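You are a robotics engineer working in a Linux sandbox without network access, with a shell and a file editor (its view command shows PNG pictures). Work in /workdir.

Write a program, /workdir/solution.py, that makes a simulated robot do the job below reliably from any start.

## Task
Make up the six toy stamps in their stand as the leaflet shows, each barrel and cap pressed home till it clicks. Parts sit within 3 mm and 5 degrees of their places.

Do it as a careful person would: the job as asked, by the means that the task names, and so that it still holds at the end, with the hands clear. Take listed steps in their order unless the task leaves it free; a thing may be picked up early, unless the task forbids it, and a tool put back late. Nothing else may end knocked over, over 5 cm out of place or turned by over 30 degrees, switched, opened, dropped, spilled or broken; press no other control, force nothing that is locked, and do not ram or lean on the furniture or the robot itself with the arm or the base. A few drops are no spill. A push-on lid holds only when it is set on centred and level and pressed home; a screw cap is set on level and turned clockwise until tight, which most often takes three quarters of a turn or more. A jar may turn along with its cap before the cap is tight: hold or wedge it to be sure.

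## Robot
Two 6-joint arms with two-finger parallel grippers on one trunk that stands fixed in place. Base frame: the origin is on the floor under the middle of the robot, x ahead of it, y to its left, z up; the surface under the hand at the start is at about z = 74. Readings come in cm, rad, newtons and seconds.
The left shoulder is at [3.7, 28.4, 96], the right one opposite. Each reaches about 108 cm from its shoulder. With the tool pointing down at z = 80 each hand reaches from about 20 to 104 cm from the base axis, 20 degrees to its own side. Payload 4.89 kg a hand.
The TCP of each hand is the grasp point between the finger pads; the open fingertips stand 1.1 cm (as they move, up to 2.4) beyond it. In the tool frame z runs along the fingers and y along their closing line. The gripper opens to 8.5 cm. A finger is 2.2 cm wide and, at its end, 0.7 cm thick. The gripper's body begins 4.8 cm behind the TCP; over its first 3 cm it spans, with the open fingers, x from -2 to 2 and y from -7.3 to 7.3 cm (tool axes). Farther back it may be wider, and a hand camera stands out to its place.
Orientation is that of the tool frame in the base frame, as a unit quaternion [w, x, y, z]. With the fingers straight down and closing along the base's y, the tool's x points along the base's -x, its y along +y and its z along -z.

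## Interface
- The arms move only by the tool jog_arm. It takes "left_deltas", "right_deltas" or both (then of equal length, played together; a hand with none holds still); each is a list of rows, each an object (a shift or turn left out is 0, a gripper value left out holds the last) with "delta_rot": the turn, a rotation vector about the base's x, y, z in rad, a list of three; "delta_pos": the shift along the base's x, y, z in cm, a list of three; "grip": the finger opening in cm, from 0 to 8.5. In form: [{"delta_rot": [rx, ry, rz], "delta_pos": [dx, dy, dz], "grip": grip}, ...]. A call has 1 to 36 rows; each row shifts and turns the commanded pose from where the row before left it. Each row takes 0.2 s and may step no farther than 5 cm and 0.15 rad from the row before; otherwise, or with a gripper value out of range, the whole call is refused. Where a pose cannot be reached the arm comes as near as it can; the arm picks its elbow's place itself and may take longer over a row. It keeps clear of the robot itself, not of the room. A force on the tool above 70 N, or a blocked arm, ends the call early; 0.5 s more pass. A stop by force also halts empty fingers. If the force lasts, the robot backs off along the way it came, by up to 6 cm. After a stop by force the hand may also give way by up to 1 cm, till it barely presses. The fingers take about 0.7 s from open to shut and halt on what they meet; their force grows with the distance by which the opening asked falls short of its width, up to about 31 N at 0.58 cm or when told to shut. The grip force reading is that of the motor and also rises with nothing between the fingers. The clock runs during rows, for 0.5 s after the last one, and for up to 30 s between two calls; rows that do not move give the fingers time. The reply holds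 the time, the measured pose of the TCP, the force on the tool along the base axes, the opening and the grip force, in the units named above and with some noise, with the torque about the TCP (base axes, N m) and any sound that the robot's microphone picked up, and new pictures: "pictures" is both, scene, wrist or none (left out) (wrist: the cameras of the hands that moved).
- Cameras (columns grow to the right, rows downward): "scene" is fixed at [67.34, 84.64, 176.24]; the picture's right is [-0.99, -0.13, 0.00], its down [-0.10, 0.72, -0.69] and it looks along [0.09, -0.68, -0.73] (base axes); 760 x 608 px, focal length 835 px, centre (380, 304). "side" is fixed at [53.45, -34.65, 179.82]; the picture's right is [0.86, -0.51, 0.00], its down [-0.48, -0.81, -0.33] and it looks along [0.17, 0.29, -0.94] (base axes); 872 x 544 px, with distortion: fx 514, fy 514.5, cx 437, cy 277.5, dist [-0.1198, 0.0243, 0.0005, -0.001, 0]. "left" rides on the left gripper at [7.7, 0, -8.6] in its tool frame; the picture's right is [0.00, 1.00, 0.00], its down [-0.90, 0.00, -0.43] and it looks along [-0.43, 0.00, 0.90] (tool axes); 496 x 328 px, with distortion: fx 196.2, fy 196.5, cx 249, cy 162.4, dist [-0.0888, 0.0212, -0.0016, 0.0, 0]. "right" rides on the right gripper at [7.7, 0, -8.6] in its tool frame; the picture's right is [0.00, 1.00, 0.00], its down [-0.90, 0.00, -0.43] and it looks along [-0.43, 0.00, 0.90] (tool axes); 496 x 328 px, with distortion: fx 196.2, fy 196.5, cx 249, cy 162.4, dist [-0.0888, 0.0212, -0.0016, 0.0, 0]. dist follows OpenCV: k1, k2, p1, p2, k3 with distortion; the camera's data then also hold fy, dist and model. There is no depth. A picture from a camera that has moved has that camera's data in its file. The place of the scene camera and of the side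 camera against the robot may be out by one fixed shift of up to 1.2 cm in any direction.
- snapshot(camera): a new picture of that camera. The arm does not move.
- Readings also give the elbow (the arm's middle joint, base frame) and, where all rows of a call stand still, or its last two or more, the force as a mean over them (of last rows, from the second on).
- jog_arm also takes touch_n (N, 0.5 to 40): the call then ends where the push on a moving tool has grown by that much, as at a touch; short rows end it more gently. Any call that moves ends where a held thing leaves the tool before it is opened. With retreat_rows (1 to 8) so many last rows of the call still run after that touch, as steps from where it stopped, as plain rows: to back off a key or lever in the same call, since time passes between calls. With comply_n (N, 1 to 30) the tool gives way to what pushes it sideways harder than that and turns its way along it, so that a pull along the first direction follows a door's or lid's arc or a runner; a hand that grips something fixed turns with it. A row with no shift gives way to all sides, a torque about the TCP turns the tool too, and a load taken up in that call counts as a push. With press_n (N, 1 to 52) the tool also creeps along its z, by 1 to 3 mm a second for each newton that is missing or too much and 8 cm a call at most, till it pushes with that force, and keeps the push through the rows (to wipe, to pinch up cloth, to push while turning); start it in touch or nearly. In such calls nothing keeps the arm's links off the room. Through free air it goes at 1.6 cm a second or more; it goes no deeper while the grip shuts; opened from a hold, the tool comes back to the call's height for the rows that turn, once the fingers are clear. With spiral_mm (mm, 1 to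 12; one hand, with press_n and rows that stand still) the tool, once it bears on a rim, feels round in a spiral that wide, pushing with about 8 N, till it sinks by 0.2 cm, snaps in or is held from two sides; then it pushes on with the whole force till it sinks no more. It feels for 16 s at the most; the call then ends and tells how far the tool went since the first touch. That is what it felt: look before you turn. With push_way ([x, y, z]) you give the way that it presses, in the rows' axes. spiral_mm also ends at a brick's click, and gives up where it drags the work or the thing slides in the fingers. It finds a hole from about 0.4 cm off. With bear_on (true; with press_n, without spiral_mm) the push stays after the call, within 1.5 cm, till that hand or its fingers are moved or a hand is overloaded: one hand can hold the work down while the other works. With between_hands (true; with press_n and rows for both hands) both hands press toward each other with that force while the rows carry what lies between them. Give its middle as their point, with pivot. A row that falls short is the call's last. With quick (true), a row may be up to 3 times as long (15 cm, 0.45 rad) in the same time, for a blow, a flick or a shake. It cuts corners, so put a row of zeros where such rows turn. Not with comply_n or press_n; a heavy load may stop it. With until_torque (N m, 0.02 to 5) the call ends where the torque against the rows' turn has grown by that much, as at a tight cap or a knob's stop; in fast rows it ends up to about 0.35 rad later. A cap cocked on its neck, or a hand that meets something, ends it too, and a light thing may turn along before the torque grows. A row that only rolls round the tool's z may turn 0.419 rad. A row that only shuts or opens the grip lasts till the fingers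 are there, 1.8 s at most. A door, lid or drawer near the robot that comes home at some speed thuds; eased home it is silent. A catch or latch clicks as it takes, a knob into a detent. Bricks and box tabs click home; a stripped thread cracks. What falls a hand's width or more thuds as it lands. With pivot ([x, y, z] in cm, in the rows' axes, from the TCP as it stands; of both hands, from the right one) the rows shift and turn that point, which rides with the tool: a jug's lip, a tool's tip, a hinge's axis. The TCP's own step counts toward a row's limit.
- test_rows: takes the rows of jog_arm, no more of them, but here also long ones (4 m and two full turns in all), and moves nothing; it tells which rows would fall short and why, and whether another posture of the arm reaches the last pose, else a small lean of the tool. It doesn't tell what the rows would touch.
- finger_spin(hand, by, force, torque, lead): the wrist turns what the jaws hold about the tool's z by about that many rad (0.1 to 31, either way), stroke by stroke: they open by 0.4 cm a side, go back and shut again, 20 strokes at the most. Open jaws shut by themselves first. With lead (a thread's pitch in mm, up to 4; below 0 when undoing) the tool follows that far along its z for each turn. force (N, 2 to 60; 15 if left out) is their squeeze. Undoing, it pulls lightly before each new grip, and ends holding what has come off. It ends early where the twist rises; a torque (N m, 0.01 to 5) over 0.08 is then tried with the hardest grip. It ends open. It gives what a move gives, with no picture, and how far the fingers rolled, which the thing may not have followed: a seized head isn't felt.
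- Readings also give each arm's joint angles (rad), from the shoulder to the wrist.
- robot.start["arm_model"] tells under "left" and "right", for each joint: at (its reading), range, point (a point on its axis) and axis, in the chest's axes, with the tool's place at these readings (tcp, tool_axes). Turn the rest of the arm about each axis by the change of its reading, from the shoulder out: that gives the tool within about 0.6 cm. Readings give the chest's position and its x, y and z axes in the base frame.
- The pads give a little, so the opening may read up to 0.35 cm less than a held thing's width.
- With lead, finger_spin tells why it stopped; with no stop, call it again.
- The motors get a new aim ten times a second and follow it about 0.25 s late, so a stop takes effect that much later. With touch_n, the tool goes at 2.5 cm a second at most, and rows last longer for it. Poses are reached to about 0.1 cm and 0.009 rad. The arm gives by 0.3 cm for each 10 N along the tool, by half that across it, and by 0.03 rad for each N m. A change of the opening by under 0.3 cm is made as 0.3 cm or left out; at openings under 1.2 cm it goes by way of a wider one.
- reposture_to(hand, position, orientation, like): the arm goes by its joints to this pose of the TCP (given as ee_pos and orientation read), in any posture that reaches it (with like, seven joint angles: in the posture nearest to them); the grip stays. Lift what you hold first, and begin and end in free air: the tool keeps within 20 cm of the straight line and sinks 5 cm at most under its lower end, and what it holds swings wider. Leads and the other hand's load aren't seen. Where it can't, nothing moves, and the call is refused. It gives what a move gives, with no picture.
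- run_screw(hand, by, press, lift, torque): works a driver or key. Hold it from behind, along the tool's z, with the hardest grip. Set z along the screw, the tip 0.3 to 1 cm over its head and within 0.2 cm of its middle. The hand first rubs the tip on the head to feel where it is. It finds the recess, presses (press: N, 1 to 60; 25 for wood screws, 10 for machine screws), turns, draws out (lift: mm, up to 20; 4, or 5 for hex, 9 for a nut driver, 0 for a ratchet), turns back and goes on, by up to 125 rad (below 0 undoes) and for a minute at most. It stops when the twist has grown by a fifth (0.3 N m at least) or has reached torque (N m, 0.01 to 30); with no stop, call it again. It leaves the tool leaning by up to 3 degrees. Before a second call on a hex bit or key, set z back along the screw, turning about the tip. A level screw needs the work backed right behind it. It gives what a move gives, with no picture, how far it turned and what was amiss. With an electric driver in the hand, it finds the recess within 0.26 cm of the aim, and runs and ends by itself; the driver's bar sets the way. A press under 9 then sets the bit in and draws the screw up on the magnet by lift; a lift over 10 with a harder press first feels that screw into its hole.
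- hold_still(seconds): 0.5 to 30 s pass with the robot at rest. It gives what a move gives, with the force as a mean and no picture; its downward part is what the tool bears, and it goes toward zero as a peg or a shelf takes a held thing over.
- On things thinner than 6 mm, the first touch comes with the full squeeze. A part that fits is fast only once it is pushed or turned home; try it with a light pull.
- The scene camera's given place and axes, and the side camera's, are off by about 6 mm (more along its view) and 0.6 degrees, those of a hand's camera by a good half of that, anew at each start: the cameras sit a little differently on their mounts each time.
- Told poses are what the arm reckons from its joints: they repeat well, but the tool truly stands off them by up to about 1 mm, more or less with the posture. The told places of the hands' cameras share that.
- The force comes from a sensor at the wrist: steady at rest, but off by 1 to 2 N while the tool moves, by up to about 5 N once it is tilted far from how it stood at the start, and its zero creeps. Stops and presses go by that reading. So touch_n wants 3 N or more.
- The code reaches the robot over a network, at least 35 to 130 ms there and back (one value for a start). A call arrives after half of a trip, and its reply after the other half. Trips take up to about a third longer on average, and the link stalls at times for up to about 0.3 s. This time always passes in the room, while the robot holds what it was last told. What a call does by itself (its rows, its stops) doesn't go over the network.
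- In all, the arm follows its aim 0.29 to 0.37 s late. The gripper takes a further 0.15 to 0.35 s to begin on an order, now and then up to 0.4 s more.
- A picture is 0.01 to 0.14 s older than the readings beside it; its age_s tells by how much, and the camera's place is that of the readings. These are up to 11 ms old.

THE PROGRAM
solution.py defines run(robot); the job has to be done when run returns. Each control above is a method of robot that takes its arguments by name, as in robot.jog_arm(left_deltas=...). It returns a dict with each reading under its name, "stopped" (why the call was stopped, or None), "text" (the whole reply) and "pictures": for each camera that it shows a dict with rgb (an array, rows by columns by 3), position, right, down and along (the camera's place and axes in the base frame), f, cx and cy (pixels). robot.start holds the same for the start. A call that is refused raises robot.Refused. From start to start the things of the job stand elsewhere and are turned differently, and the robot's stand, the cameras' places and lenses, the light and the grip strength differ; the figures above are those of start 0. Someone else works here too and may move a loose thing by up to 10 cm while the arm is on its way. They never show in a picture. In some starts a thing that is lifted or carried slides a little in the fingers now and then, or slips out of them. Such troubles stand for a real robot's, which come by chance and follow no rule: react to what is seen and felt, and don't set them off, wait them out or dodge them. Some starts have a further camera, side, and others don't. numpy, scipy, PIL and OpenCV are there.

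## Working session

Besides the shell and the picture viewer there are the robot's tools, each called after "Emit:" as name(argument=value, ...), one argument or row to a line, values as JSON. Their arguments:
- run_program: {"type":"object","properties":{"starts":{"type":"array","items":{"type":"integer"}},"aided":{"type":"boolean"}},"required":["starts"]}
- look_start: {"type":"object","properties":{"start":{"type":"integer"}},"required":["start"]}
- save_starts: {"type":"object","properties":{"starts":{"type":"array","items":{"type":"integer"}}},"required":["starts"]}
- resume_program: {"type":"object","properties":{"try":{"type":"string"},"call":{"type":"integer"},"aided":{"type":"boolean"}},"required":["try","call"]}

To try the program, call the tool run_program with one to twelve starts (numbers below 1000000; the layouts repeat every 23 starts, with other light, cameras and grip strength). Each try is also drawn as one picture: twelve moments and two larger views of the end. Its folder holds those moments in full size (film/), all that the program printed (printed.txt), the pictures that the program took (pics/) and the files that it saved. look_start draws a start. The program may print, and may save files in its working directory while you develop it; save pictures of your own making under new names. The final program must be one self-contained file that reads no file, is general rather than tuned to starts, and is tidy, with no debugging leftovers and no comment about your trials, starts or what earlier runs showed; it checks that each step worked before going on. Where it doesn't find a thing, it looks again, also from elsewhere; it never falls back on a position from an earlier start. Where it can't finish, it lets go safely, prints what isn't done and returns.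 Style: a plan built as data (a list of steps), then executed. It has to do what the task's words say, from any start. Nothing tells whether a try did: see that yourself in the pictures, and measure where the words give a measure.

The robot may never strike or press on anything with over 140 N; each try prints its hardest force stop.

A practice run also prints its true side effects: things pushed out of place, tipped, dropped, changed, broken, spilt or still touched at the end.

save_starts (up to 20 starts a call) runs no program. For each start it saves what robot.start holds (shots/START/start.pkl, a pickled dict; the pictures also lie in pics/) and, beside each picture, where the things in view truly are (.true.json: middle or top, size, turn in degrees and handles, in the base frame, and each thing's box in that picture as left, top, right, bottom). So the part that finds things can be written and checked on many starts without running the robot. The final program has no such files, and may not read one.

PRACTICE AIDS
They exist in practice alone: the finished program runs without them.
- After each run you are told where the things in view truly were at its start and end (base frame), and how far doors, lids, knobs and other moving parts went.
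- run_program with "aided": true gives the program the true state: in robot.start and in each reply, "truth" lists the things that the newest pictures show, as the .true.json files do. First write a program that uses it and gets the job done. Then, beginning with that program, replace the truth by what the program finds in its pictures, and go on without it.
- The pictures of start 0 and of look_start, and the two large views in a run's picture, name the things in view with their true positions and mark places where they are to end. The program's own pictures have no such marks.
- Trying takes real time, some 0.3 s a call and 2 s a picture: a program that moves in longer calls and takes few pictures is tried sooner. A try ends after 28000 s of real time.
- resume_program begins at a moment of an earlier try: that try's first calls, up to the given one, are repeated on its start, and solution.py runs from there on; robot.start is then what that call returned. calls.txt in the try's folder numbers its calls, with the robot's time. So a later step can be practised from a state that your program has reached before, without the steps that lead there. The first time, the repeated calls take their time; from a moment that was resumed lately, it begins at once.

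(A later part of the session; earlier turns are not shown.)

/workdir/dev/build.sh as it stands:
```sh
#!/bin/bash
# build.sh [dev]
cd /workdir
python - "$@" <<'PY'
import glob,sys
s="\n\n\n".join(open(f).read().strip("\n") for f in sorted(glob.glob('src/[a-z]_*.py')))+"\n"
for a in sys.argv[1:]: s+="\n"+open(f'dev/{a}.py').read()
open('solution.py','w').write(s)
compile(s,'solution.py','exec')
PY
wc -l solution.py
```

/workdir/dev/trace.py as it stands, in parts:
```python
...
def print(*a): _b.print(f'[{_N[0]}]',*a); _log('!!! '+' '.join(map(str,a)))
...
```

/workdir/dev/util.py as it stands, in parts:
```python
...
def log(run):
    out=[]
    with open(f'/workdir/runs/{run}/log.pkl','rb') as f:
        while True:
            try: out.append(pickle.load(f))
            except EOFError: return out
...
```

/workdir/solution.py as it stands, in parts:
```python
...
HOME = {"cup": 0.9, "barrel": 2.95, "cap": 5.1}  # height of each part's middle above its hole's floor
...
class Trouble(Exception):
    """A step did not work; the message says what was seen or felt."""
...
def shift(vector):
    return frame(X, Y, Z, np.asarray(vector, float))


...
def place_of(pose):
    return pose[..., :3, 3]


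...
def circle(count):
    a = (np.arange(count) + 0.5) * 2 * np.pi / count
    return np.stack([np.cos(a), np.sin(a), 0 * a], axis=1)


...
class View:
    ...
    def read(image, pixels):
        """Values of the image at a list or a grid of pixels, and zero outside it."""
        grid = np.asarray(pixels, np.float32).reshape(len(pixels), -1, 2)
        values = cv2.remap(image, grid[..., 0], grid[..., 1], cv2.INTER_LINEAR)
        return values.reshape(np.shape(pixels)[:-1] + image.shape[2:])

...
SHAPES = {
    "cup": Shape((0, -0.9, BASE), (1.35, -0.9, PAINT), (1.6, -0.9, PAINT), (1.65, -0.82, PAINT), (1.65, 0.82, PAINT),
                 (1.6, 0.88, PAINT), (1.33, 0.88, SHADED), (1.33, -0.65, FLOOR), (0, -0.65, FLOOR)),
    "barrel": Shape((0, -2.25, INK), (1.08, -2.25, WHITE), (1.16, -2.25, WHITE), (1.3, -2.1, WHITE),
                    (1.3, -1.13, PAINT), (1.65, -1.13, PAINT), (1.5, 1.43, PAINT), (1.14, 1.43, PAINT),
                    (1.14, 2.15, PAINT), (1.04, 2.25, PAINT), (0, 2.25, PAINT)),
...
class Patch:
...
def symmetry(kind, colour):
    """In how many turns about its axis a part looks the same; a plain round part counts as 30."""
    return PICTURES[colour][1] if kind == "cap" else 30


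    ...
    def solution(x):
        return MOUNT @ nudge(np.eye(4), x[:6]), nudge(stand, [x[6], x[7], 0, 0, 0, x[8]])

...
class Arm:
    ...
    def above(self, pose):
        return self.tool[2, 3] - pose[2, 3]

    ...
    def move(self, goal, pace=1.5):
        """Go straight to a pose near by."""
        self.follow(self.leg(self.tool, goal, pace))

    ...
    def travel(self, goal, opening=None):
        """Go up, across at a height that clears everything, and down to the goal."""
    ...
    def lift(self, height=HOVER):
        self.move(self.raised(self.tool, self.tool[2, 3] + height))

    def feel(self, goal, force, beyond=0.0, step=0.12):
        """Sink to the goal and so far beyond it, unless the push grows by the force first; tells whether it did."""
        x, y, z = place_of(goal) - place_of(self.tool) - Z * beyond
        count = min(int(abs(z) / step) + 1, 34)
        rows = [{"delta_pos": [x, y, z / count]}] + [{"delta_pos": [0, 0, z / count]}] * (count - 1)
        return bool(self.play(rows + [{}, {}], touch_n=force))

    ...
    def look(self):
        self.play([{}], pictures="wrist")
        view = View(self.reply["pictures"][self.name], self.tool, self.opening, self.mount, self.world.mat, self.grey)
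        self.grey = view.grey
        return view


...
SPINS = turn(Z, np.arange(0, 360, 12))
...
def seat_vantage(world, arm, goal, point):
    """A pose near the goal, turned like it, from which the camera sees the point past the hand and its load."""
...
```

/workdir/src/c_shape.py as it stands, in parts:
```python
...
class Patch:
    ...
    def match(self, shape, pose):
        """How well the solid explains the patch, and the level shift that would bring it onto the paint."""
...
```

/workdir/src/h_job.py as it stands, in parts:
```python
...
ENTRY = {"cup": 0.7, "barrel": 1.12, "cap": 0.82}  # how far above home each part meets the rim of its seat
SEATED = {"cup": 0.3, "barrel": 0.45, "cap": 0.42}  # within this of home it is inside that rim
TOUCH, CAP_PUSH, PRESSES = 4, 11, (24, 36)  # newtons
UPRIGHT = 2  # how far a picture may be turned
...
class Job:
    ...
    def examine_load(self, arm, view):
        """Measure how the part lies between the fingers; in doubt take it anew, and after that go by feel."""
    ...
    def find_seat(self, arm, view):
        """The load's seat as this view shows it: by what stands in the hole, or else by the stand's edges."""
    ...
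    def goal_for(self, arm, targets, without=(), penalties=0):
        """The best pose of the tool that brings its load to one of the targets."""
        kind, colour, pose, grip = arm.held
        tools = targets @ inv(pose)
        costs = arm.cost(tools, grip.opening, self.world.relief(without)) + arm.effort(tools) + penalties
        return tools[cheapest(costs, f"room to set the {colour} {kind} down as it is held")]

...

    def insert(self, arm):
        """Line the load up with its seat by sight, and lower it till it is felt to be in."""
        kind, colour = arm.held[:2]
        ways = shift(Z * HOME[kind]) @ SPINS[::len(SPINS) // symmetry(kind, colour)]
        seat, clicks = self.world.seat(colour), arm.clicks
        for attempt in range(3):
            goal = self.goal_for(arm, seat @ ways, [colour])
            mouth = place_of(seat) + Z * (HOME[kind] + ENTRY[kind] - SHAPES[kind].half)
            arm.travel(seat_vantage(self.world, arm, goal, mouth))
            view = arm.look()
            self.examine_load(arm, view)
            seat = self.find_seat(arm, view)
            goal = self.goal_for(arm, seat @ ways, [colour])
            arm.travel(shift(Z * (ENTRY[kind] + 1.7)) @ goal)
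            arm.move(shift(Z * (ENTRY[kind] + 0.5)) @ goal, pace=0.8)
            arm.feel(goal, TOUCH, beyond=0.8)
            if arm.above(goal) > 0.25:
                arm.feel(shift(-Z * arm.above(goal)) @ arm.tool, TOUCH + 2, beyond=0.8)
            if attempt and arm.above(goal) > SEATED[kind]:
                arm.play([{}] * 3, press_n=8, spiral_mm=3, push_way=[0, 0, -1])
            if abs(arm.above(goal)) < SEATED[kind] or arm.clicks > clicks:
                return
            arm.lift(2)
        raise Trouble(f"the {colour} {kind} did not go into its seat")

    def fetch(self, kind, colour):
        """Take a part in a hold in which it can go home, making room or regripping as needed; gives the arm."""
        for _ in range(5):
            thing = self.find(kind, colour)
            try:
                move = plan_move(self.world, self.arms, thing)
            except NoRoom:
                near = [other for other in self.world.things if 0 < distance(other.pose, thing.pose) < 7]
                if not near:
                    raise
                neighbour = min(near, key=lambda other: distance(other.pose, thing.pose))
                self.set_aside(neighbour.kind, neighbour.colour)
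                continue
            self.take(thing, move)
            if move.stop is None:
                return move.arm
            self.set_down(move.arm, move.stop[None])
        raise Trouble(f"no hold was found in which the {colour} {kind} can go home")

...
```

```bash
cd /workdir && cat > dev/t_capbias.py <<'E'
import sys,re; sys.path.insert(0,'/workdir/dev')
from util import *
np.set_printoptions(suppress=True,precision=2,linewidth=200)
SYM=dict(red=1,orange=10,yellow=5,green=5,blue=1,purple=1)
B={c:[] for c in SYM}; E={c:[] for c in SYM}; LO={c:[] for c in SYM}; RD={c:[] for c in SYM}; ST=[]
w=lambda a,p:(a+p/2)%p-p/2
for run in sys.argv[1:]:
    L=log(run); last={}
    for line in open(f'/workdir/runs/{run}/trace.txt'):
        m=re.match(r'\[(\d+)\] get_bearings: stand .*? x (\S+)',line)
        if m: ST.append(float(m[2]))
        m=re.match(r'\[(\d+)\] (inspect|find): (\w+) cap .*? tilt (\S+) ax \S+ x (\S+)',line)
        if m:
            c=m[3]; r=L[int(m[1])][2]
            t=[t for t in r.get('truth',[]) if t['name']==c+' picture cap']
            if m[2]=='inspect': RD[c].append(w(float(m[5]),360/SYM[c]))
            if t and float(m[4])<5:
                (B if m[2]=='inspect' else LO)[c].append(w(float(m[5])-90-t[0]['yaw'],360/SYM[c]))
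                if m[2]=='inspect': last[c]=w(t[0]['yaw']+90,360/SYM[c])
    for c in last: E[c].append(last[c])
print('stand',np.array(ST))
for c in SYM:
    f=lambda v:f'n {len(v)} mean {np.mean(v):.2f} sd {np.std(v):.2f} [{min(v):.1f},{max(v):.1f}]' if len(v) else ''
    print(c,'| on stamp est-truth',f(B[c]),'| loose',f(LO[c]),'| end',f(E[c]),'| read',f(RD[c]))
E
python dev/t_capbias.py $(cd runs; ls -d 015_* 016_* | grep -v 015_start6)
```

```text
stand []
red | on stamp est-truth n 43 mean 0.36 sd 0.59 [-1.3,1.7] | loose n 22 mean 0.25 sd 0.63 [-1.2,1.3] | end n 20 mean -0.40 sd 0.80 [-2.0,1.0] | read n 43 mean -0.09 sd 1.96 [-11.0,2.4]
orange | on stamp est-truth n 40 mean 0.03 sd 0.33 [-0.5,0.7] | loose n 17 mean 0.05 sd 0.42 [-1.0,0.6] | end n 20 mean 0.15 sd 0.79 [-1.0,2.0] | read n 40 mean 0.23 sd 0.76 [-1.4,1.9]
yellow | on stamp est-truth n 42 mean 0.07 sd 0.37 [-0.7,0.7] | loose n 20 mean 0.16 sd 0.37 [-0.5,1.0] | end n 20 mean -0.25 sd 0.70 [-1.0,1.0] | read n 42 mean -0.02 sd 1.00 [-1.7,2.4]
green | on stamp est-truth n 41 mean -0.10 sd 0.46 [-1.1,0.9] | loose n 20 mean 0.04 sd 0.39 [-0.7,0.6] | end n 20 mean 0.00 sd 0.77 [-1.0,1.0] | read n 41 mean -0.12 sd 0.77 [-2.1,1.7]
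blue | on stamp est-truth n 47 mean 0.47 sd 1.30 [-3.1,2.6] | loose n 19 mean 0.15 sd 1.21 [-1.7,2.5] | end n 20 mean -0.65 sd 1.28 [-3.0,2.0] | read n 47 mean 0.26 sd 1.53 [-4.1,3.6]
purple | on stamp est-truth  | loose  | end  | read n 45 mean -0.08 sd 1.16 [-3.4,3.4]
```

```bash
cd /workdir && python - <<'E'
p='src/h_job.py'; s=open(p).read()
a=s.index('    def insert(self, arm):'); b=s.index('    def fetch(self')
s=s[:a]+'''    def lower_in(self, arm, goal):
        """Sink onto the seat from just above it; tells whether the load is felt to be in, and backs off if not."""
        kind, clicks = arm.held.kind, arm.clicks
        arm.move(shift(Z * (ENTRY[kind] + 0.5)) @ goal, pace=0.8)
        arm.feel(goal, TOUCH, beyond=0.8)
        if arm.above(goal) > 0.25:
            arm.feel(shift(-Z * arm.above(goal)) @ arm.tool, TOUCH + 2, beyond=0.8)
        if abs(arm.above(goal)) < SEATED[kind] or arm.clicks > clicks:
            return True
        arm.lift(max(ENTRY[kind] - arm.above(goal), 0) + 0.6)
        return False

    def insert(self, arm):
        """Line the load up with its seat by sight and lower it in; after a miss, look again and try round the aim."""
        kind, colour = arm.held[:2]
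        ways = shift(Z * HOME[kind]) @ SPINS[::len(SPINS) // symmetry(kind, colour)]
        seat = self.world.seat(colour)
        for ring in AIM_RINGS:
            goal = self.goal_for(arm, seat @ ways, [colour])
            mouth = place_of(seat) + Z * (HOME[kind] + ENTRY[kind] - SHAPES[kind].half)
            arm.travel(seat_vantage(self.world, arm, goal, mouth))
            view = arm.look()
            self.examine_load(arm, view)
            seat = self.find_seat(arm, view)
            goal = self.goal_for(arm, seat @ ways, [colour])
            arm.travel(shift(Z * (ENTRY[kind] + 1.7)) @ goal)
            if any(self.lower_in(arm, aim) for aim in [goal, *shift(ring) @ goal]):
                return
            arm.lift(1.5)
        raise Trouble(f"the {colour} {kind} did not go into its seat")

'''+s[b:]
s=s.replace('''SEATED = {"cup": 0.3, "barrel": 0.45, "cap": 0.42}  # within this of home it is inside that rim
''','''SEATED = {"cup": 0.42, "barrel": 0.45, "cap": 0.42}  # within this of home it is inside that rim
AIM_RINGS = (circle(0), 0.24 * circle(6), 0.45 * circle(10))  # further aims after each look at a seat
''')
open(p,'w').write(s)
E
dev/build.sh trace rec && python - <<'E'
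import numpy as np, importlib.util,os
os.chdir('/tmp')
sp=importlib.util.spec_from_file_location('s','/workdir/solution.py'); m=importlib.util.module_from_spec(sp); sp.loader.exec_module(m)
for r in m.AIM_RINGS: print(len([np.eye(4),*m.shift(r)@np.eye(4)]))
E
awk 'length>120{print FILENAME": "FNR": "length}' src/*.py
```

```text
1725 solution.py
1
7
11
```

Emit:
run_program(
  starts=[123,131,138,145,152,159,166,173,180,187],
  aided=true,
)

```text
start 123: the program ran to its end; ended at 1008 s after 422 calls; force stops 0; side effects: none; picture: runs/017_start123/film.png
truly, at the start (base frame, cm): red dust cup middle [81.8, 29.0, 75.5], turned -94.0 degrees; orange dust cup middle [76.5, 14.7, 75.5], turned -156.0 degrees; yellow dust cup middle [68.0, -8.4, 75.5], turned 63.0 degrees; green dust cup middle [87.8, 27.9, 75.5], turned -129.0 degrees; blue dust cup middle [64.7, 30.0, 75.5], turned 64.0 degrees; purple dust cup middle [70.0, 23.8, 75.5], turned 95.0 degrees; red stamp barrel middle [79.7, -30.9, 76.2], turned -42.0 degrees; red picture cap middle [69.7, 9.8, 75.3], turned -73.0 degrees; orange stamp barrel middle [93.6, -9.9, 76.2], turned -126.0 degrees; orange picture cap middle [63.7, 1.2, 75.3], turned 124.0 degrees; yellow stamp barrel middle [69.7, -15.8, 76.2], turned -54.0 degrees; yellow picture cap middle [90.2, 9.1, 75.3], turned 70.0 degrees; green stamp barrel middle [65.4, -28.8, 76.2], turned -71.0 degrees; green picture cap middle [93.2, 2.0, 75.3], turned -5.0 degrees; blue stamp barrel middle [69.6, 18.3, 76.2], turned 23.0 degrees; blue picture cap middle [91.5, -35.5, 75.1], turned -153.0 degrees
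truly, at the end (base frame, cm): red dust cup middle [82.8, 6.3, 77.5], turned -108.0 degrees; orange dust cup middle [82.8, 0.1, 77.5], turned -167.0 degrees; yellow dust cup middle [82.8, -6.0, 77.5], turned 47.0 degrees; green dust cup middle [76.6, 6.3, 77.5], turned -141.0 degrees; blue dust cup middle [76.6, 0.2, 77.5], turned 40.0 degrees; purple dust cup middle [76.7, -6.0, 77.5], turned 33.0 degrees; red stamp barrel middle [82.8, 6.3, 79.6], turned -180.0 degrees; red picture cap middle [82.8, 6.3, 81.7], turned -90.0 degrees; orange stamp barrel middle [82.8, 0.1, 79.6], turned -132.0 degrees; orange picture cap middle [82.8, 0.1, 81.7], turned 125.0 degrees; yellow stamp barrel middle [82.8, -6.0, 79.6], turned -180.0 degrees; yellow picture cap middle [82.8, -6.0, 81.7], turned 54.0 degrees; green stamp barrel middle [76.6, 6.3, 79.6], turned 116.0 degrees; green picture cap middle [76.6, 6.3, 81.7], turned 55.0 degrees; blue stamp barrel middle [76.6, 0.2, 79.6], turned -158.0 degrees; blue picture cap middle [76.6, 0.2, 81.7], turned -92.0 degrees
[421] All six stamps are made up.

start 131: the program ran to its end; ended at 1083 s after 450 calls; force stops 0; side effects: none; picture: runs/017_start131/film.png
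truly, at the start (base frame, cm): red dust cup middle [79.9, 24.2, 75.5], turned -90.0 degrees; orange dust cup middle [77.7, 17.0, 75.5], turned 94.0 degrees; yellow dust cup middle [87.2, -26.9, 75.5], turned -77.0 degrees; green dust cup middle [92.2, 7.0, 75.5], turned 163.0 degrees; blue dust cup middle [73.7, 24.3, 75.5], turned 139.0 degrees; purple dust cup middle [87.2, 25.9, 75.5], turned -105.0 degrees; red stamp barrel middle [89.8, -6.7, 76.2], turned 92.0 degrees; red picture cap middle [72.6, 8.9, 75.3], turned -42.0 degrees; orange stamp barrel middle [100.6, -33.6, 75.6], turned 140.0 degrees; orange picture cap middle [91.7, -18.5, 75.3], turned 6.0 degrees; yellow stamp barrel middle [61.8, 3.3, 75.9], turned 135.0 degrees; yellow picture cap middle [84.3, 12.3, 75.3], turned 1.0 degrees; green stamp barrel middle [73.6, -34.6, 76.2], turned -9.0 degrees; green picture cap middle [69.4, -2.3, 75.3], turned -152.0 degrees; blue stamp barrel middle [65.2, 18.4, 76.2], turned -23.0 degrees; blue picture cap middle [63.4, -31.4, 75.3], turned 142.0 degrees
truly, at the end (base frame, cm): red dust cup middle [82.8, 1.4, 77.5], turned -101.0 degrees; orange dust cup middle [82.8, -4.8, 77.5], turned 82.0 degrees; yellow dust cup middle [82.8, -11.0, 77.5], turned -79.0 degrees; green dust cup middle [76.7, 1.4, 77.5], turned 152.0 degrees; blue dust cup middle [76.6, -4.8, 77.5], turned 120.0 degrees; purple dust cup middle [76.7, -11.0, 77.5], turned -128.0 degrees; red stamp barrel middle [82.8, 1.4, 79.6], turned -90.0 degrees; red picture cap middle [82.8, 1.4, 81.7], turned -90.0 degrees; orange stamp barrel middle [82.8, -4.8, 79.6], turned 57.0 degrees; orange picture cap middle [82.8, -4.8, 81.7], turned 19.0 degrees; yellow stamp barrel middle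 [82.8, -11.0, 79.6], turned 79.0 degrees; yellow picture cap middle [82.8, -11.0, 81.7], turned -17.0 degrees; green stamp barrel middle [76.7, 1.4, 79.6], turned 169.0 degrees; green picture cap middle [76.7, 1.4, 81.7], turned -162.0 degrees; blue stamp barrel middle [76.6, -4.8, 79.6], turned -158.0 degrees; blue picture cap middle [76.6, -4.8, 81.7], turned -92.0 degrees
[449] All six stamps are made up.

start 138: the program ran to its end; ended at 988 s after 406 calls; force stops 0; side effects: none; picture: runs/017_start138/film.png
truly, at the start (base frame, cm): red dust cup middle [80.5, 17.5, 75.5], turned -146.0 degrees; orange dust cup middle [95.2, 26.4, 75.5], turned 127.0 degrees; yellow dust cup middle [86.5, -20.2, 75.5], turned 95.0 degrees; green dust cup middle [86.9, 18.7, 75.5], turned -96.0 degrees; blue dust cup middle [77.2, 26.2, 75.5], turned -40.0 degrees; purple dust cup middle [93.5, 15.5, 75.5], turned -123.0 degrees; red stamp barrel middle [82.5, -33.9, 76.2], turned 109.0 degrees; red picture cap middle [83.4, 11.5, 75.3], turned 122.0 degrees; orange stamp barrel middle [96.5, -21.9, 76.2], turned 24.0 degrees; orange picture cap middle [72.9, -3.7, 75.3], turned -116.0 degrees; yellow stamp barrel middle [77.7, -24.9, 76.2], turned -87.0 degrees; yellow picture cap middle [73.5, 3.5, 75.3], turned 110.0 degrees; green stamp barrel middle [70.5, -25.5, 76.2], turned -141.0 degrees; green picture cap middle [98.6, -4.8, 75.3], turned -180.0 degrees; blue stamp barrel middle [76.9, 9.0, 76.2], turned -147.0 degrees; blue picture cap middle [68.3, -12.1, 75.3], turned 44.0 degrees
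truly, at the end (base frame, cm): red dust cup middle [87.8, 1.3, 77.5], turned -158.0 degrees; orange dust cup middle [87.8, -4.9, 77.5], turned 103.0 degrees; yellow dust cup middle [87.8, -11.1, 77.5], turned 91.0 degrees; green dust cup middle [81.7, 1.4, 77.5], turned -107.0 degrees; blue dust cup middle [81.6, -4.8, 77.5], turned -64.0 degrees; purple dust cup middle [81.6, -11.0, 77.5], turned -136.0 degrees; red stamp barrel middle [87.8, 1.3, 79.6], turned -96.0 degrees; red picture cap middle [87.8, 1.3, 81.7], turned -90.0 degrees; orange stamp barrel middle [87.8, -4.9, 79.6], turned -121.0 degrees; orange picture cap middle [87.8, -4.9, 81.7], turned -126.0 degrees; yellow stamp barrel middle [87.8, -11.1, 79.6], turned -174.0 degrees; yellow picture cap middle [87.8, -11.1, 81.7], turned 125.0 degrees; green stamp barrel middle [81.7, 1.4, 79.6], turned 123.0 degrees; green picture cap middle [81.7, 1.4, 81.7], turned -162.0 degrees; blue stamp barrel middle [81.6, -4.8, 79.6], turned -140.0 degrees; blue picture cap middle [81.6, -4.8, 81.7], turned -91.0 degrees
[405] All six stamps are made up.

start 145: the program ran to its end; ended at 1105 s after 441 calls; force stops 0; side effects: none; picture: runs/017_start145/film.png
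truly, at the start (base frame, cm): red dust cup middle [69.1, 6.7, 75.5], turned 149.0 degrees; orange dust cup middle [74.2, 21.5, 75.5], turned 142.0 degrees; yellow dust cup middle [63.4, -5.8, 75.5], turned -39.0 degrees; green dust cup middle [82.0, 10.6, 75.5], turned 23.0 degrees; blue dust cup middle [64.4, 15.6, 75.5], turned -73.0 degrees; purple dust cup middle [87.8, 7.0, 75.5], turned -67.0 degrees; red stamp barrel middle [65.6, -46.2, 75.6], turned -77.0 degrees; red picture cap middle [71.9, 14.3, 75.3], turned 104.0 degrees; orange stamp barrel middle [90.2, -6.8, 76.2], turned -25.0 degrees; orange picture cap middle [83.0, -40.9, 75.3], turned 123.0 degrees; yellow stamp barrel middle [72.9, -31.4, 76.2], turned 164.0 degrees; yellow picture cap middle [86.9, 17.9, 75.3], turned -16.0 degrees; green stamp barrel middle [93.5, -40.6, 76.2], turned 153.0 degrees; green picture cap middle [88.0, -36.6, 75.3], turned -5.0 degrees; blue stamp barrel middle [65.6, 0.7, 76.2], turned 153.0 degrees; blue picture cap middle [62.9, -33.6, 75.2], turned 2.0 degrees
truly, at the end (base frame, cm): red dust cup middle [82.8, -3.7, 77.5], turned 140.0 degrees; orange dust cup middle [82.8, -9.9, 77.5], turned 120.0 degrees; yellow dust cup middle [82.8, -16.0, 77.5], turned -63.0 degrees; green dust cup middle [76.6, -3.7, 77.5], turned 12.0 degrees; blue dust cup middle [76.6, -9.8, 77.5], turned -60.0 degrees; purple dust cup middle [76.6, -16.0, 77.5], turned -92.0 degrees; red stamp barrel middle [82.8, -3.7, 79.6], turned -142.0 degrees; red picture cap middle [82.8, -3.7, 81.7], turned -89.0 degrees; orange stamp barrel middle [82.8, -9.9, 79.6], turned -142.0 degrees; orange picture cap middle [82.8, -9.9, 81.7], turned 126.0 degrees; yellow stamp barrel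 middle [82.8, -16.0, 79.6], turned -62.0 degrees; yellow picture cap middle [82.8, -16.0, 81.7], turned -18.0 degrees; green stamp barrel middle [76.6, -3.7, 79.6], turned 115.0 degrees; green picture cap middle [76.6, -3.7, 81.7], turned 53.0 degrees; blue stamp barrel middle [76.6, -9.8, 79.6], turned 132.0 degrees; blue picture cap middle [76.6, -9.8, 81.7], turned -90.0 degrees
[215] fit the orange cap: the fingers shut to 2.2 cm, which is not the width of the orange cap
[440] All six stamps are made up.

start 152: the program ran to its end; ended at 1200 s after 465 calls; force stops 0; side effects: none; picture: runs/017_start152/film.png
truly, at the start (base frame, cm): red dust cup middle [79.9, 34.2, 75.5], turned -90.0 degrees; orange dust cup middle [91.6, 16.7, 75.5], turned 86.0 degrees; yellow dust cup middle [75.5, -21.9, 75.5], turned -10.0 degrees; green dust cup middle [64.9, 26.7, 75.5], turned 159.0 degrees; blue dust cup middle [83.5, 18.8, 75.5], turned -90.0 degrees; purple dust cup middle [86.0, 36.4, 75.5], turned 16.0 degrees; red stamp barrel middle [86.5, -27.7, 76.2], turned 85.0 degrees; red picture cap middle [74.9, 33.0, 75.3], turned 74.0 degrees; orange stamp barrel middle [91.6, 2.3, 76.2], turned 70.0 degrees; orange picture cap middle [90.7, 9.4, 75.3], turned -66.0 degrees; yellow stamp barrel middle [64.3, -17.4, 76.2], turned -146.0 degrees; yellow picture cap middle [88.7, 21.6, 75.3], turned 104.0 degrees; green stamp barrel middle [93.7, -11.2, 76.2], turned 117.0 degrees; green picture cap middle [68.8, 1.7, 75.3], turned 143.0 degrees; blue stamp barrel middle [82.5, 23.3, 76.2], turned -160.0 degrees; blue picture cap middle [87.0, -19.6, 75.3], turned 16.0 degrees
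truly, at the end (base frame, cm): red dust cup middle [82.9, 11.4, 77.5], turned -102.0 degrees; orange dust cup middle [82.8, 5.2, 77.5], turned 74.0 degrees; yellow dust cup middle [82.8, -1.0, 77.5], turned -10.0 degrees; green dust cup middle [76.6, 11.3, 77.5], turned 149.0 degrees; blue dust cup middle [76.6, 5.2, 77.5], turned -54.0 degrees; purple dust cup middle [76.7, -1.0, 77.5], turned -9.0 degrees; red stamp barrel middle [82.9, 11.4, 79.6], turned -67.0 degrees; red picture cap middle [82.9, 11.4, 81.7], turned -90.0 degrees; orange stamp barrel middle [82.9, 5.2, 79.6], turned 82.0 degrees; orange picture cap middle [82.9, 5.2, 81.7], turned -55.0 degrees; yellow stamp barrel middle [82.8, -1.0, 79.6], turned -69.0 degrees; yellow picture cap middle [82.8, -1.0, 81.7], turned 53.0 degrees; green stamp barrel middle [76.6, 11.3, 79.6], turned -178.0 degrees; green picture cap middle [76.6, 11.3, 81.7], turned 125.0 degrees; blue stamp barrel middle [76.6, 5.2, 79.6], turned -157.0 degrees; blue picture cap middle [76.6, 5.2, 81.7], turned -90.0 degrees
[69] fit the orange cup: there is no room to set the orange cup down as it is held
[464] All six stamps are made up.

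start 159: the program ran to its end; ended at 1188 s after 481 calls; force stops 0; side effects: none; picture: runs/017_start159/film.png
truly, at the start (base frame, cm): red dust cup middle [71.6, 12.0, 75.5], turned -121.0 degrees; orange dust cup middle [89.3, 12.9, 75.5], turned 84.0 degrees; yellow dust cup middle [66.5, -9.4, 75.5], turned 148.0 degrees; green dust cup middle [83.2, 11.9, 75.5], turned -177.0 degrees; blue dust cup middle [64.6, -1.4, 75.5], turned -107.0 degrees; purple dust cup middle [92.9, 4.9, 75.5], turned -41.0 degrees; red stamp barrel middle [92.0, -6.6, 76.2], turned -149.0 degrees; red picture cap middle [64.5, 16.2, 75.3], turned 89.0 degrees; orange stamp barrel middle [61.9, -17.1, 75.8], turned 150.0 degrees; orange picture cap middle [64.5, -31.3, 75.3], turned 57.0 degrees; yellow stamp barrel middle [91.8, -17.0, 76.2], turned 164.0 degrees; yellow picture cap middle [85.0, 19.5, 75.3], turned -98.0 degrees; green stamp barrel middle [85.9, -43.3, 76.2], turned 95.0 degrees; green picture cap middle [64.6, -37.0, 75.3], turned -47.0 degrees; blue stamp barrel middle [77.1, 18.1, 76.2], turned 130.0 degrees; blue picture cap middle [70.8, -42.9, 75.3], turned -53.0 degrees
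truly, at the end (base frame, cm): red dust cup middle [82.9, -3.7, 77.5], turned -133.0 degrees; orange dust cup middle [82.9, -9.8, 77.5], turned 63.0 degrees; yellow dust cup middle [82.8, -16.0, 77.5], turned 138.0 degrees; green dust cup middle [76.7, -3.6, 77.5], turned 172.0 degrees; blue dust cup middle [76.6, -9.7, 77.5], turned -120.0 degrees; purple dust cup middle [76.6, -16.0, 77.5], turned -40.0 degrees; red stamp barrel middle [82.9, -3.7, 79.6], turned -179.0 degrees; red picture cap middle [82.9, -3.7, 81.7], turned -91.0 degrees; orange stamp barrel middle [82.9, -9.8, 79.6], turned -176.0 degrees; orange picture cap middle [82.9, -9.8, 81.7], turned 54.0 degrees; yellow stamp barrel middle [82.8, -16.0, 79.6], turned -175.0 degrees; yellow picture cap middle [82.8, -16.0, 81.7], turned -90.0 degrees; green stamp barrel middle [76.7, -3.6, 79.6], turned 146.0 degrees; green picture cap middle [76.7, -3.6, 81.7], turned -19.0 degrees; blue stamp barrel middle [76.6, -9.7, 79.6], turned -128.0 degrees; blue picture cap middle [76.6, -9.7, 81.7], turned -91.0 degrees
[480] All six stamps are made up.

start 166: the program ran to its end; ended at 1150 s after 478 calls; force stops 0; side effects: none; picture: runs/017_start166/film.png
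truly, at the start (base frame, cm): red dust cup middle [64.5, 15.8, 75.5], turned -95.0 degrees; orange dust cup middle [87.9, 11.7, 75.5], turned 104.0 degrees; yellow dust cup middle [90.3, -33.4, 75.5], turned 146.0 degrees; green dust cup middle [82.8, 18.7, 75.5], turned -144.0 degrees; blue dust cup middle [71.4, 24.2, 75.5], turned -90.0 degrees; purple dust cup middle [68.9, 7.2, 75.5], turned -125.0 degrees; red stamp barrel middle [67.4, -47.2, 75.6], turned 66.0 degrees; red picture cap middle [69.7, 14.6, 75.3], turned -29.0 degrees; orange stamp barrel middle [71.8, -26.9, 76.2], turned 161.0 degrees; orange picture cap middle [84.8, -40.3, 75.2], turned 72.0 degrees; yellow stamp barrel middle [66.0, -27.1, 76.2], turned 166.0 degrees; yellow picture cap middle [92.6, 3.8, 75.3], turned 3.0 degrees; green stamp barrel middle [65.0, -21.1, 76.2], turned 10.0 degrees; green picture cap middle [81.8, -22.4, 75.3], turned 163.0 degrees; blue stamp barrel middle [79.9, 24.7, 76.2], turned -56.0 degrees; blue picture cap middle [92.9, -16.6, 75.3], turned 131.0 degrees
truly, at the end (base frame, cm): red dust cup middle [82.8, 1.3, 77.5], turned -96.0 degrees; orange dust cup middle [82.8, -4.9, 77.5], turned 91.0 degrees; yellow dust cup middle [82.8, -11.0, 77.5], turned 156.0 degrees; green dust cup middle [76.6, 1.3, 77.5], turned -154.0 degrees; blue dust cup middle [76.6, -4.8, 77.5], turned -115.0 degrees; purple dust cup middle [76.6, -11.0, 77.5], turned -123.0 degrees; red stamp barrel middle [82.8, 1.3, 79.6], turned 21.0 degrees; red picture cap middle [82.8, 1.3, 81.7], turned -90.0 degrees; orange stamp barrel middle [82.8, -4.9, 79.6], turned -71.0 degrees; orange picture cap middle [82.8, -4.9, 81.7], turned 126.0 degrees; yellow stamp barrel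 middle [82.8, -11.0, 79.6], turned -66.0 degrees; yellow picture cap middle [82.8, -11.0, 81.7], turned -18.0 degrees; green stamp barrel middle [76.6, 1.3, 79.6], turned -108.0 degrees; green picture cap middle [76.6, 1.3, 81.7], turned -161.0 degrees; blue stamp barrel middle [76.6, -4.8, 79.6], turned -180.0 degrees; blue picture cap middle [76.6, -4.8, 81.7], turned -90.0 degrees
[227] fit the green cup: the green cup is no longer between the fingers
[264] fit the purple cup: the purple cup is no longer between the fingers
[477] All six stamps are made up.

start 173: the program ran to its end; ended at 1033 s after 425 calls; force stops 0; side effects: none; picture: runs/017_start173/film.png
truly, at the start (base frame, cm): red dust cup middle [82.3, 23.2, 75.5], turned -48.0 degrees; orange dust cup middle [77.3, 13.5, 75.5], turned 73.0 degrees; yellow dust cup middle [85.9, -36.4, 75.5], turned -91.0 degrees; green dust cup middle [91.8, 4.2, 75.5], turned -30.0 degrees; blue dust cup middle [66.7, 9.4, 75.5], turned -68.0 degrees; purple dust cup middle [64.4, 21.9, 75.5], turned -144.0 degrees; red stamp barrel middle [99.3, -30.1, 75.6], turned -148.0 degrees; red picture cap middle [72.1, 11.9, 75.3], turned 96.0 degrees; orange stamp barrel middle [63.7, -7.6, 76.2], turned 128.0 degrees; orange picture cap middle [94.8, -18.3, 75.1], turned 1.0 degrees; yellow stamp barrel middle [65.3, -38.3, 76.2], turned 47.0 degrees; yellow picture cap middle [67.4, 2.9, 75.3], turned 90.0 degrees; green stamp barrel middle [73.9, -27.2, 76.2], turned 76.0 degrees; green picture cap middle [82.2, -17.7, 75.3], turned -37.0 degrees; blue stamp barrel middle [86.0, 11.8, 76.2], turned 20.0 degrees; blue picture cap middle [88.7, -21.8, 75.3], turned -59.0 degrees
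truly, at the end (base frame, cm): red dust cup middle [82.9, 1.4, 77.5], turned -60.0 degrees; orange dust cup middle [82.8, -4.9, 77.5], turned 60.0 degrees; yellow dust cup middle [82.8, -11.0, 77.5], turned -91.0 degrees; green dust cup middle [76.7, 1.3, 77.5], turned -30.0 degrees; blue dust cup middle [76.7, -4.8, 77.5], turned -67.0 degrees; purple dust cup middle [76.6, -11.0, 77.5], turned -165.0 degrees; red stamp barrel middle [82.9, 1.4, 79.6], turned -14.0 degrees; red picture cap middle [82.9, 1.4, 81.7], turned -91.0 degrees; orange stamp barrel middle [82.8, -4.9, 79.6], turned -60.0 degrees; orange picture cap middle [82.8, -4.9, 81.7], turned 18.0 degrees; yellow stamp barrel middle [82.8, -11.0, 79.6], turned 176.0 degrees; yellow picture cap middle [82.8, -11.0, 81.7], turned 54.0 degrees; green stamp barrel middle [76.7, 1.3, 79.6], turned 132.0 degrees; green picture cap middle [76.7, 1.3, 81.7], turned -17.0 degrees; blue stamp barrel middle [76.7, -4.8, 79.6], turned 158.0 degrees; blue picture cap middle [76.7, -4.8, 81.7], turned -90.0 degrees
[424] All six stamps are made up.

start 180: the program ran to its end; ended at 1082 s after 420 calls; force stops 0; side effects: none; picture: runs/017_start180/film.png
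truly, at the start (base frame, cm): red dust cup middle [79.9, 34.2, 75.5], turned -90.0 degrees; orange dust cup middle [73.0, 35.2, 75.5], turned -38.0 degrees; yellow dust cup middle [93.4, -15.6, 75.5], turned 68.0 degrees; green dust cup middle [83.3, 18.4, 75.5], turned -156.0 degrees; blue dust cup middle [93.2, 24.6, 75.5], turned -43.0 degrees; purple dust cup middle [76.9, 22.4, 75.5], turned 94.0 degrees; red stamp barrel middle [72.2, -12.5, 76.2], turned -79.0 degrees; red picture cap middle [66.0, 29.6, 75.3], turned 156.0 degrees; orange stamp barrel middle [80.1, -35.3, 75.6], turned 51.0 degrees; orange picture cap middle [87.5, -29.2, 75.3], turned 1.0 degrees; yellow stamp barrel middle [67.5, -24.6, 76.2], turned -17.0 degrees; yellow picture cap middle [67.6, 14.0, 75.3], turned 168.0 degrees; green stamp barrel middle [92.9, -2.4, 76.2], turned -120.0 degrees; green picture cap middle [92.2, -24.9, 75.3], turned -74.0 degrees; blue stamp barrel middle [70.8, 21.4, 76.2], turned 72.0 degrees; blue picture cap middle [64.1, -2.0, 75.3], turned -4.0 degrees
truly, at the end (base frame, cm): red dust cup middle [82.9, 11.3, 77.5], turned -101.0 degrees; orange dust cup middle [82.8, 5.1, 77.5], turned -64.0 degrees; yellow dust cup middle [82.9, -1.1, 77.5], turned 63.0 degrees; green dust cup middle [76.7, 11.4, 77.5], turned -150.0 degrees; blue dust cup middle [76.6, 5.2, 77.5], turned -60.0 degrees; purple dust cup middle [76.7, -1.1, 77.5], turned 87.0 degrees; red stamp barrel middle [82.9, 11.3, 79.6], turned 169.0 degrees; red picture cap middle [82.9, 11.3, 81.7], turned -90.0 degrees; orange stamp barrel middle [82.8, 5.1, 79.6], turned 96.0 degrees; orange picture cap middle [82.8, 5.1, 81.7], turned 54.0 degrees; yellow stamp barrel middle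 [82.9, -1.1, 79.6], turned -176.0 degrees; yellow picture cap middle [82.9, -1.1, 81.7], turned 127.0 degrees; green stamp barrel middle [76.7, 11.4, 79.6], turned 107.0 degrees; green picture cap middle [76.7, 11.4, 81.7], turned -18.0 degrees; blue stamp barrel middle [76.6, 5.2, 79.6], turned -155.0 degrees; blue picture cap middle [76.6, 5.2, 81.7], turned -91.0 degrees
[419] All six stamps are made up.

start 187: the program ran to its end; ended at 989 s after 421 calls; force stops 0; side effects: none; picture: runs/017_start187/film.png
truly, at the start (base frame, cm): red dust cup middle [76.7, 13.6, 75.5], turned 81.0 degrees; orange dust cup middle [66.2, -5.6, 75.5], turned -29.0 degrees; yellow dust cup middle [87.6, -47.8, 75.5], turned 8.0 degrees; green dust cup middle [91.8, 12.6, 75.5], turned 41.0 degrees; blue dust cup middle [75.9, 5.2, 75.5], turned -26.0 degrees; purple dust cup middle [67.2, 3.5, 75.5], turned 126.0 degrees; red stamp barrel middle [81.8, -43.1, 76.2], turned -42.0 degrees; red picture cap middle [82.5, -1.0, 75.3], turned 176.0 degrees; orange stamp barrel middle [66.5, -21.2, 76.2], turned 62.0 degrees; orange picture cap middle [65.2, -26.9, 75.3], turned -139.0 degrees; yellow stamp barrel middle [72.8, -47.5, 76.2], turned -56.0 degrees; yellow picture cap middle [66.6, 16.0, 75.3], turned 94.0 degrees; green stamp barrel middle [95.1, -52.2, 75.6], turned -57.0 degrees; green picture cap middle [92.3, -19.5, 75.3], turned -159.0 degrees; blue stamp barrel middle [74.5, -2.1, 76.2], turned -2.0 degrees; blue picture cap middle [63.9, -39.9, 75.3], turned -84.0 degrees
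truly, at the end (base frame, cm): red dust cup middle [82.8, -8.6, 77.5], turned 67.0 degrees; orange dust cup middle [82.8, -14.8, 77.5], turned -38.0 degrees; yellow dust cup middle [82.8, -20.9, 77.5], turned 30.0 degrees; green dust cup middle [76.6, -8.6, 77.5], turned 29.0 degrees; blue dust cup middle [76.6, -14.7, 77.5], turned -30.0 degrees; purple dust cup middle [76.6, -21.0, 77.5], turned 102.0 degrees; red stamp barrel middle [82.8, -8.6, 79.6], turned -169.0 degrees; red picture cap middle [82.8, -8.6, 81.7], turned -90.0 degrees; orange stamp barrel middle [82.8, -14.8, 79.6], turned -120.0 degrees; orange picture cap middle [82.8, -14.8, 81.7], turned -126.0 degrees; yellow stamp barrel middle [82.8, -20.9, 79.6], turned -157.0 degrees; yellow picture cap middle [82.8, -20.9, 81.7], turned 53.0 degrees; green stamp barrel middle [76.6, -8.6, 79.6], turned 67.0 degrees; green picture cap middle [76.6, -8.6, 81.7], turned -163.0 degrees; blue stamp barrel middle [76.6, -14.7, 79.6], turned -134.0 degrees; blue picture cap middle [76.6, -14.7, 81.7], turned -90.0 degrees
[420] All six stamps are made up.
```

```bash
cd /workdir && python dev/t_ins.py $(cd runs; ls -d 017_*) 2>&1 | tail -30; cat dev/tr.sh; echo ---145; dev/tr.sh 017_start145 205 235 220; echo ---152; dev/tr.sh 017_start152 55 100 220
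```

```text
017_start123 87 yellow cup [('t4', 0.58), ('t6', 0.51)] again
017_start131 145 yellow barrel [('t4', 1.1), ('t6', 0.99)] again
017_start131 153 yellow barrel [('t4', 1.11), ('t6', 1.08), ('t4', 1.12), ('t6', 1.11), ('t4', 1.03), ('t6', 0.97), ('t4', 1.07), ('t6', 1.06), ('t4', 1.11), ('t6', 1.11), ('t4', 1.09), ('t6', 1.08), ('t4', 1.14), ('t6', 1.13)] again
017_start138 151 yellow barrel [('t4', 1.0), ('t6', 0.99)] again
017_start152 69 orange cup [] again
017_start166 302 green barrel [('t4', 0.97), ('t6', 0.97)] again
017_start173 269 purple cup [('t4', 0.54), ('t6', 0.5)] again
cup 60 [-0.06 -0.05  0.01  0.04  0.07  0.37  0.51]
barrel 60 [-0.24 -0.01  0.08  0.1   0.13  0.23  0.34]
cap 60 [0.03 0.04 0.09 0.11 0.12 0.19 0.26]
#!/bin/bash
# tr.sh run from to
sed -e 's/stopped in row/row/; s/(left hand)//; s/(right hand)//; s/: the force on the tool changed by as much[^"'"'"']*//' /workdir/runs/$1/trace.txt | awk -v a=$2 -v b=$3 -F'[][]' '$2>=a && $2<=b' | cut -c1-${4:-190}
---145
[205] true_up: red -2.7
[207] inspect: red cap [82.86, -3.77, 81.69] tilt 0.0 ax -122 x 0.6 off [0.07, -0.07, -0.01]
[210] find: orange cap 0.92 [83.02, -40.92, 75.29] tilt 0.0 ax -5 x 177.0
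[210] plan: 0.0 right w3.0/4.0/0 lean 0 tilt 0 roll 6 stop None
[213]    right {'touch_n': 5} z 77.32 F [0.1, -1.2, 1.2] w 3.99 []
[215] !!! fit the orange cap: the fingers shut to 2.2 cm, which is not the width of the orange cap
[224]    slab [79.7, -9.84, 77.3] tilt 0.0 ax 0 x -0.1 -> [79.7, -9.81, 77.3] tilt 0.0 ax 0 x 0.0 share 1.00
[224]    slab [79.5, -10.0, 77.3] tilt 0.0 ax 0 x 0.0 -> [79.7, -9.81, 77.3] tilt 0.0 ax 0 x 0.0 share 1.00
[224] check_stand: stand [79.7, -9.81, 77.3] tilt 0.0 ax 0 x 0.0 things [('purple', 'cup', np.float64(0.85)), ('green', 'barrel', np.float64(0.9)), ('green', 'cap', np.float64(0.9)), ('blue', 'cup', np.float64(0.87)), ('
[226] inspect: orange cap None built 2
[228] find: orange cap 0.95 [79.27, -34.05, 75.29] tilt 0.0 ax -28 x 173.0
[228] plan: 0.0 right w3.0/4.0/0 lean 0 tilt 0 roll -9 stop None
[231]    right {'touch_n': 5} z 77.32 F [-0.3, -0.9, 0.3] w 3.99 []
[235] load: orange cap d [-0.05, 0.0, 0.01] rot [0.0, 0.1, -0.0] world [85.81, -9.86, 85.23] tilt 0.2 ax 151 x -179.9
[235] find_seat: [0.09, -0.0, -0.0]
---152
[55]    left {'touch_n': 4} z 80.13 F [-1.0, -0.7, -0.4] w 3.35 ['row 12 ']
[56]    left {'touch_n': 6} z 79.79 F [-0.9, 0.3, 0.6] w 3.35 ['row 8 ']
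[60] inspect: red cup [82.73, 11.25, 77.49] tilt 0.0 ax -162 x 0.0 off [0.01, -0.04, -0.01]
[62] find: orange cup 0.88 [91.6, 16.57, 75.5] tilt 0.0 ax -175 x 0.0
[62] plan: 0.1 left w3.3/4.3/0 lean 6 tilt 6 roll 4 stop None
[65]    left {'touch_n': 5} z 77.80 F [-1.2, 0.4, -0.3] w 4.37 []
[69] load: orange cup d [0.21, -0.02, -0.35] rot [0.0, -0.0, -0.0] world [85.49, 5.22, 81.3] tilt 0.4 ax -115 x -11.8
[69] find_seat: [0.01, -0.04, 0.0]
[69] !!! fit the orange cup: there is no room to set the orange cup down as it is held
[72]    left {'touch_n': 5} z 79.09 F [-0.2, -0.3, -0.4] w 3.31 []
[73]    left {'touch_n': 4} z 77.79 F [-0.4, 0.2, 0.8] w 3.31 ['row 14 ']
[83]    slab [79.65, 5.13, 77.3] tilt 0.0 ax 0 x 0.0 -> [79.65, 5.1, 77.3] tilt 0.0 ax 0 x 0.1 share 1.00
[83]    slab [79.5, 5.0, 77.3] tilt 0.0 ax 0 x 0.0 -> [79.65, 5.1, 77.3] tilt 0.0 ax 0 x 0.1 share 1.00
[83] check_stand: stand [79.65, 5.1, 77.3] tilt 0.0 ax 0 x 0.1 things [('green', 'cup', np.float64(0.91)), ('yellow', 'barrel', np.float64(0.82)), ('blue', 'cap', np.float64(0.9)), ('purple', 'cap', np.float64(0.84)), ('
[85] inspect: orange cup None built 0
[87] find: orange cup 0.86 [68.14, 8.48, 75.5] tilt 0.0 ax 176 x 0.0
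[87] plan: 0.0 left w3.3/4.3/0 lean 0 tilt 0 roll -5 stop None
[90]    left {'touch_n': 5} z 77.87 F [-1.5, -0.1, 1.3] w 4.33 []
[94] load: orange cup d [0.05, -0.02, 0.01] rot [-0.0, -0.0, -0.0] world [85.58, 6.62, 80.98] tilt 0.0 ax 168 x -0.1
[94] find_seat: [0.0, -0.02, 0.0]
[97]    left {'touch_n': 4} z 79.87 F [-0.4, -0.1, 1.3] w 3.35 ['row 14 ']
```

```bash
cd /workdir && echo ---166; dev/tr.sh 017_start166 220 300 200
```

```text
---166
[220] load: green cup d [0.02, 0.02, -0.01] rot [-0.0, -0.0, -0.0] world [78.13, -1.62, 80.98] tilt 0.0 ax 156 x -12.2
[220] find_seat: [0.04, 0.03, 0.0]
[223]    left {'touch_n': 4} z 80.37 F [-1.1, 0.3, 0.8] w 3.28 ['row 9 ']
[224]    left {'touch_n': 6} z 80.35 F [-1.1, 0.1, 1.1] w 3.28 ['row 5 ']
[227]    left {} z 85.83 F [-0.9, 0.6, -0.4] w 2.56 ['row 5 : the held thing left the tool; the commanded p']
[227] !!! fit the green cup: the green cup is no longer between the fingers
[236]    slab [79.69, -4.83, 77.3] tilt 0.0 ax 0 x -0.4 -> [79.72, -4.82, 77.3] tilt 0.0 ax 0 x -0.4 share 1.00
[236]    slab [79.5, -4.5, 77.3] tilt 0.0 ax 0 x 0.0 -> [79.72, -4.82, 77.3] tilt 0.0 ax 0 x -0.4 share 1.00
[236] check_stand: stand [79.72, -4.82, 77.3] tilt 0.0 ax 0 x -0.4 things [('orange', 'barrel', np.float64(0.36)), ('blue', 'cap', np.float64(0.91)), ('blue', 'cup', np.float64(0.87)), ('purple', 'cap
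[238] inspect: green cup [76.63, 1.39, 77.49] tilt 0.0 ax 169 x -0.4 off [-0.05, 0.03, -0.01]
[240] find: blue cup 0.88 [71.42, 24.18, 75.5] tilt 0.0 ax -135 x -0.0
[240] plan: 0.2 left w3.3/4.3/0 lean 0 tilt 0 roll -4 stop None
[243]    left {'touch_n': 5} z 77.95 F [-0.8, 0.2, 0.5] w 4.36 []
[247] load: blue cup d [-0.05, 0.01, -0.04] rot [0.0, -0.0, -0.0] world [78.22, -1.85, 83.48] tilt 0.2 ax 168 x -24.1
[247] find_seat: [0.03, 0.01, 0.0]
[250]    left {'touch_n': 4} z 80.11 F [-0.6, 0.1, -0.3] w 3.36 ['row 10 ']
[251]    left {'touch_n': 6} z 79.85 F [-0.7, -0.1, 1.3] w 3.36 ['row 7 ']
[255] inspect: blue cup [76.67, -4.82, 77.51] tilt 0.0 ax 67 x -0.4 off [0.03, -0.03, 0.01]
[257] find: purple cup 0.94 [68.94, 7.19, 75.5] tilt 0.0 ax 171 x -0.0
[257] plan: 0.3 right w3.3/4.3/0 lean 0 tilt 0 roll 4 stop None
[261]    right {'touch_n': 5} z 77.85 F [0.0, 0.8, 0.4] w 4.28 []
[264]    right {} z 83.02 F [-0.6, 0.4, 0.3] w 2.52 ['row 5 : the held thing left the tool; the commanded ']
[264] !!! fit the purple cup: the purple cup is no longer between the fingers
[273]    slab [79.72, -4.82, 77.3] tilt 0.0 ax 0 x -0.4 -> [79.68, -4.82, 77.3] tilt 0.0 ax 0 x 0.0 share 1.00
[273]    slab [79.5, -4.5, 77.3] tilt 0.0 ax 0 x 0.0 -> [79.68, -4.82, 77.3] tilt 0.0 ax 0 x 0.0 share 1.00
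[273] check_stand: stand [79.68, -4.82, 77.3] tilt 0.0 ax 0 x 0.0 things [('orange', 'barrel', np.float64(0.36)), ('blue', 'cap', np.float64(0.91)), ('purple', 'cap', np.float64(0.87)), ('green', 'cap
[275] inspect: purple cup None built 0
[277] find: purple cup 0.86 [69.22, 6.48, 75.5] tilt 0.0 ax -96 x 0.0
[277] plan: 0.3 right w3.3/4.3/0 lean 0 tilt 0 roll 4 stop None
[280]    right {'touch_n': 5} z 77.89 F [-0.3, 0.1, 0.9] w 4.32 []
[284] load: purple cup d [-0.01, 0.05, 0.01] rot [-0.0, -0.0, 0.0] world [78.12, -13.88, 80.98] tilt 0.4 ax -72 x -24.0
[284] find_seat: [-0.05, -0.02, 0.0]
[287]    right {'touch_n': 4} z 79.92 F [0.0, 0.5, 1.5] w 3.36 ['row 13 ']
[291] inspect: purple cup [76.63, -11.07, 77.51] tilt 0.0 ax -58 x 0.0 off [0.01, -0.1, 0.01]
[295] find: green barrel 0.92 [64.99, -21.19, 76.33] tilt 97.9 ax 91 x -88.3
[295] plan: 1.3 right w3.25/4.25/0 lean 48 tilt 50 roll -56 stop None
[298]    right {'touch_n': 5} z 77.48 F [-1.0, 0.9, 0.0] w 4.32 []
```

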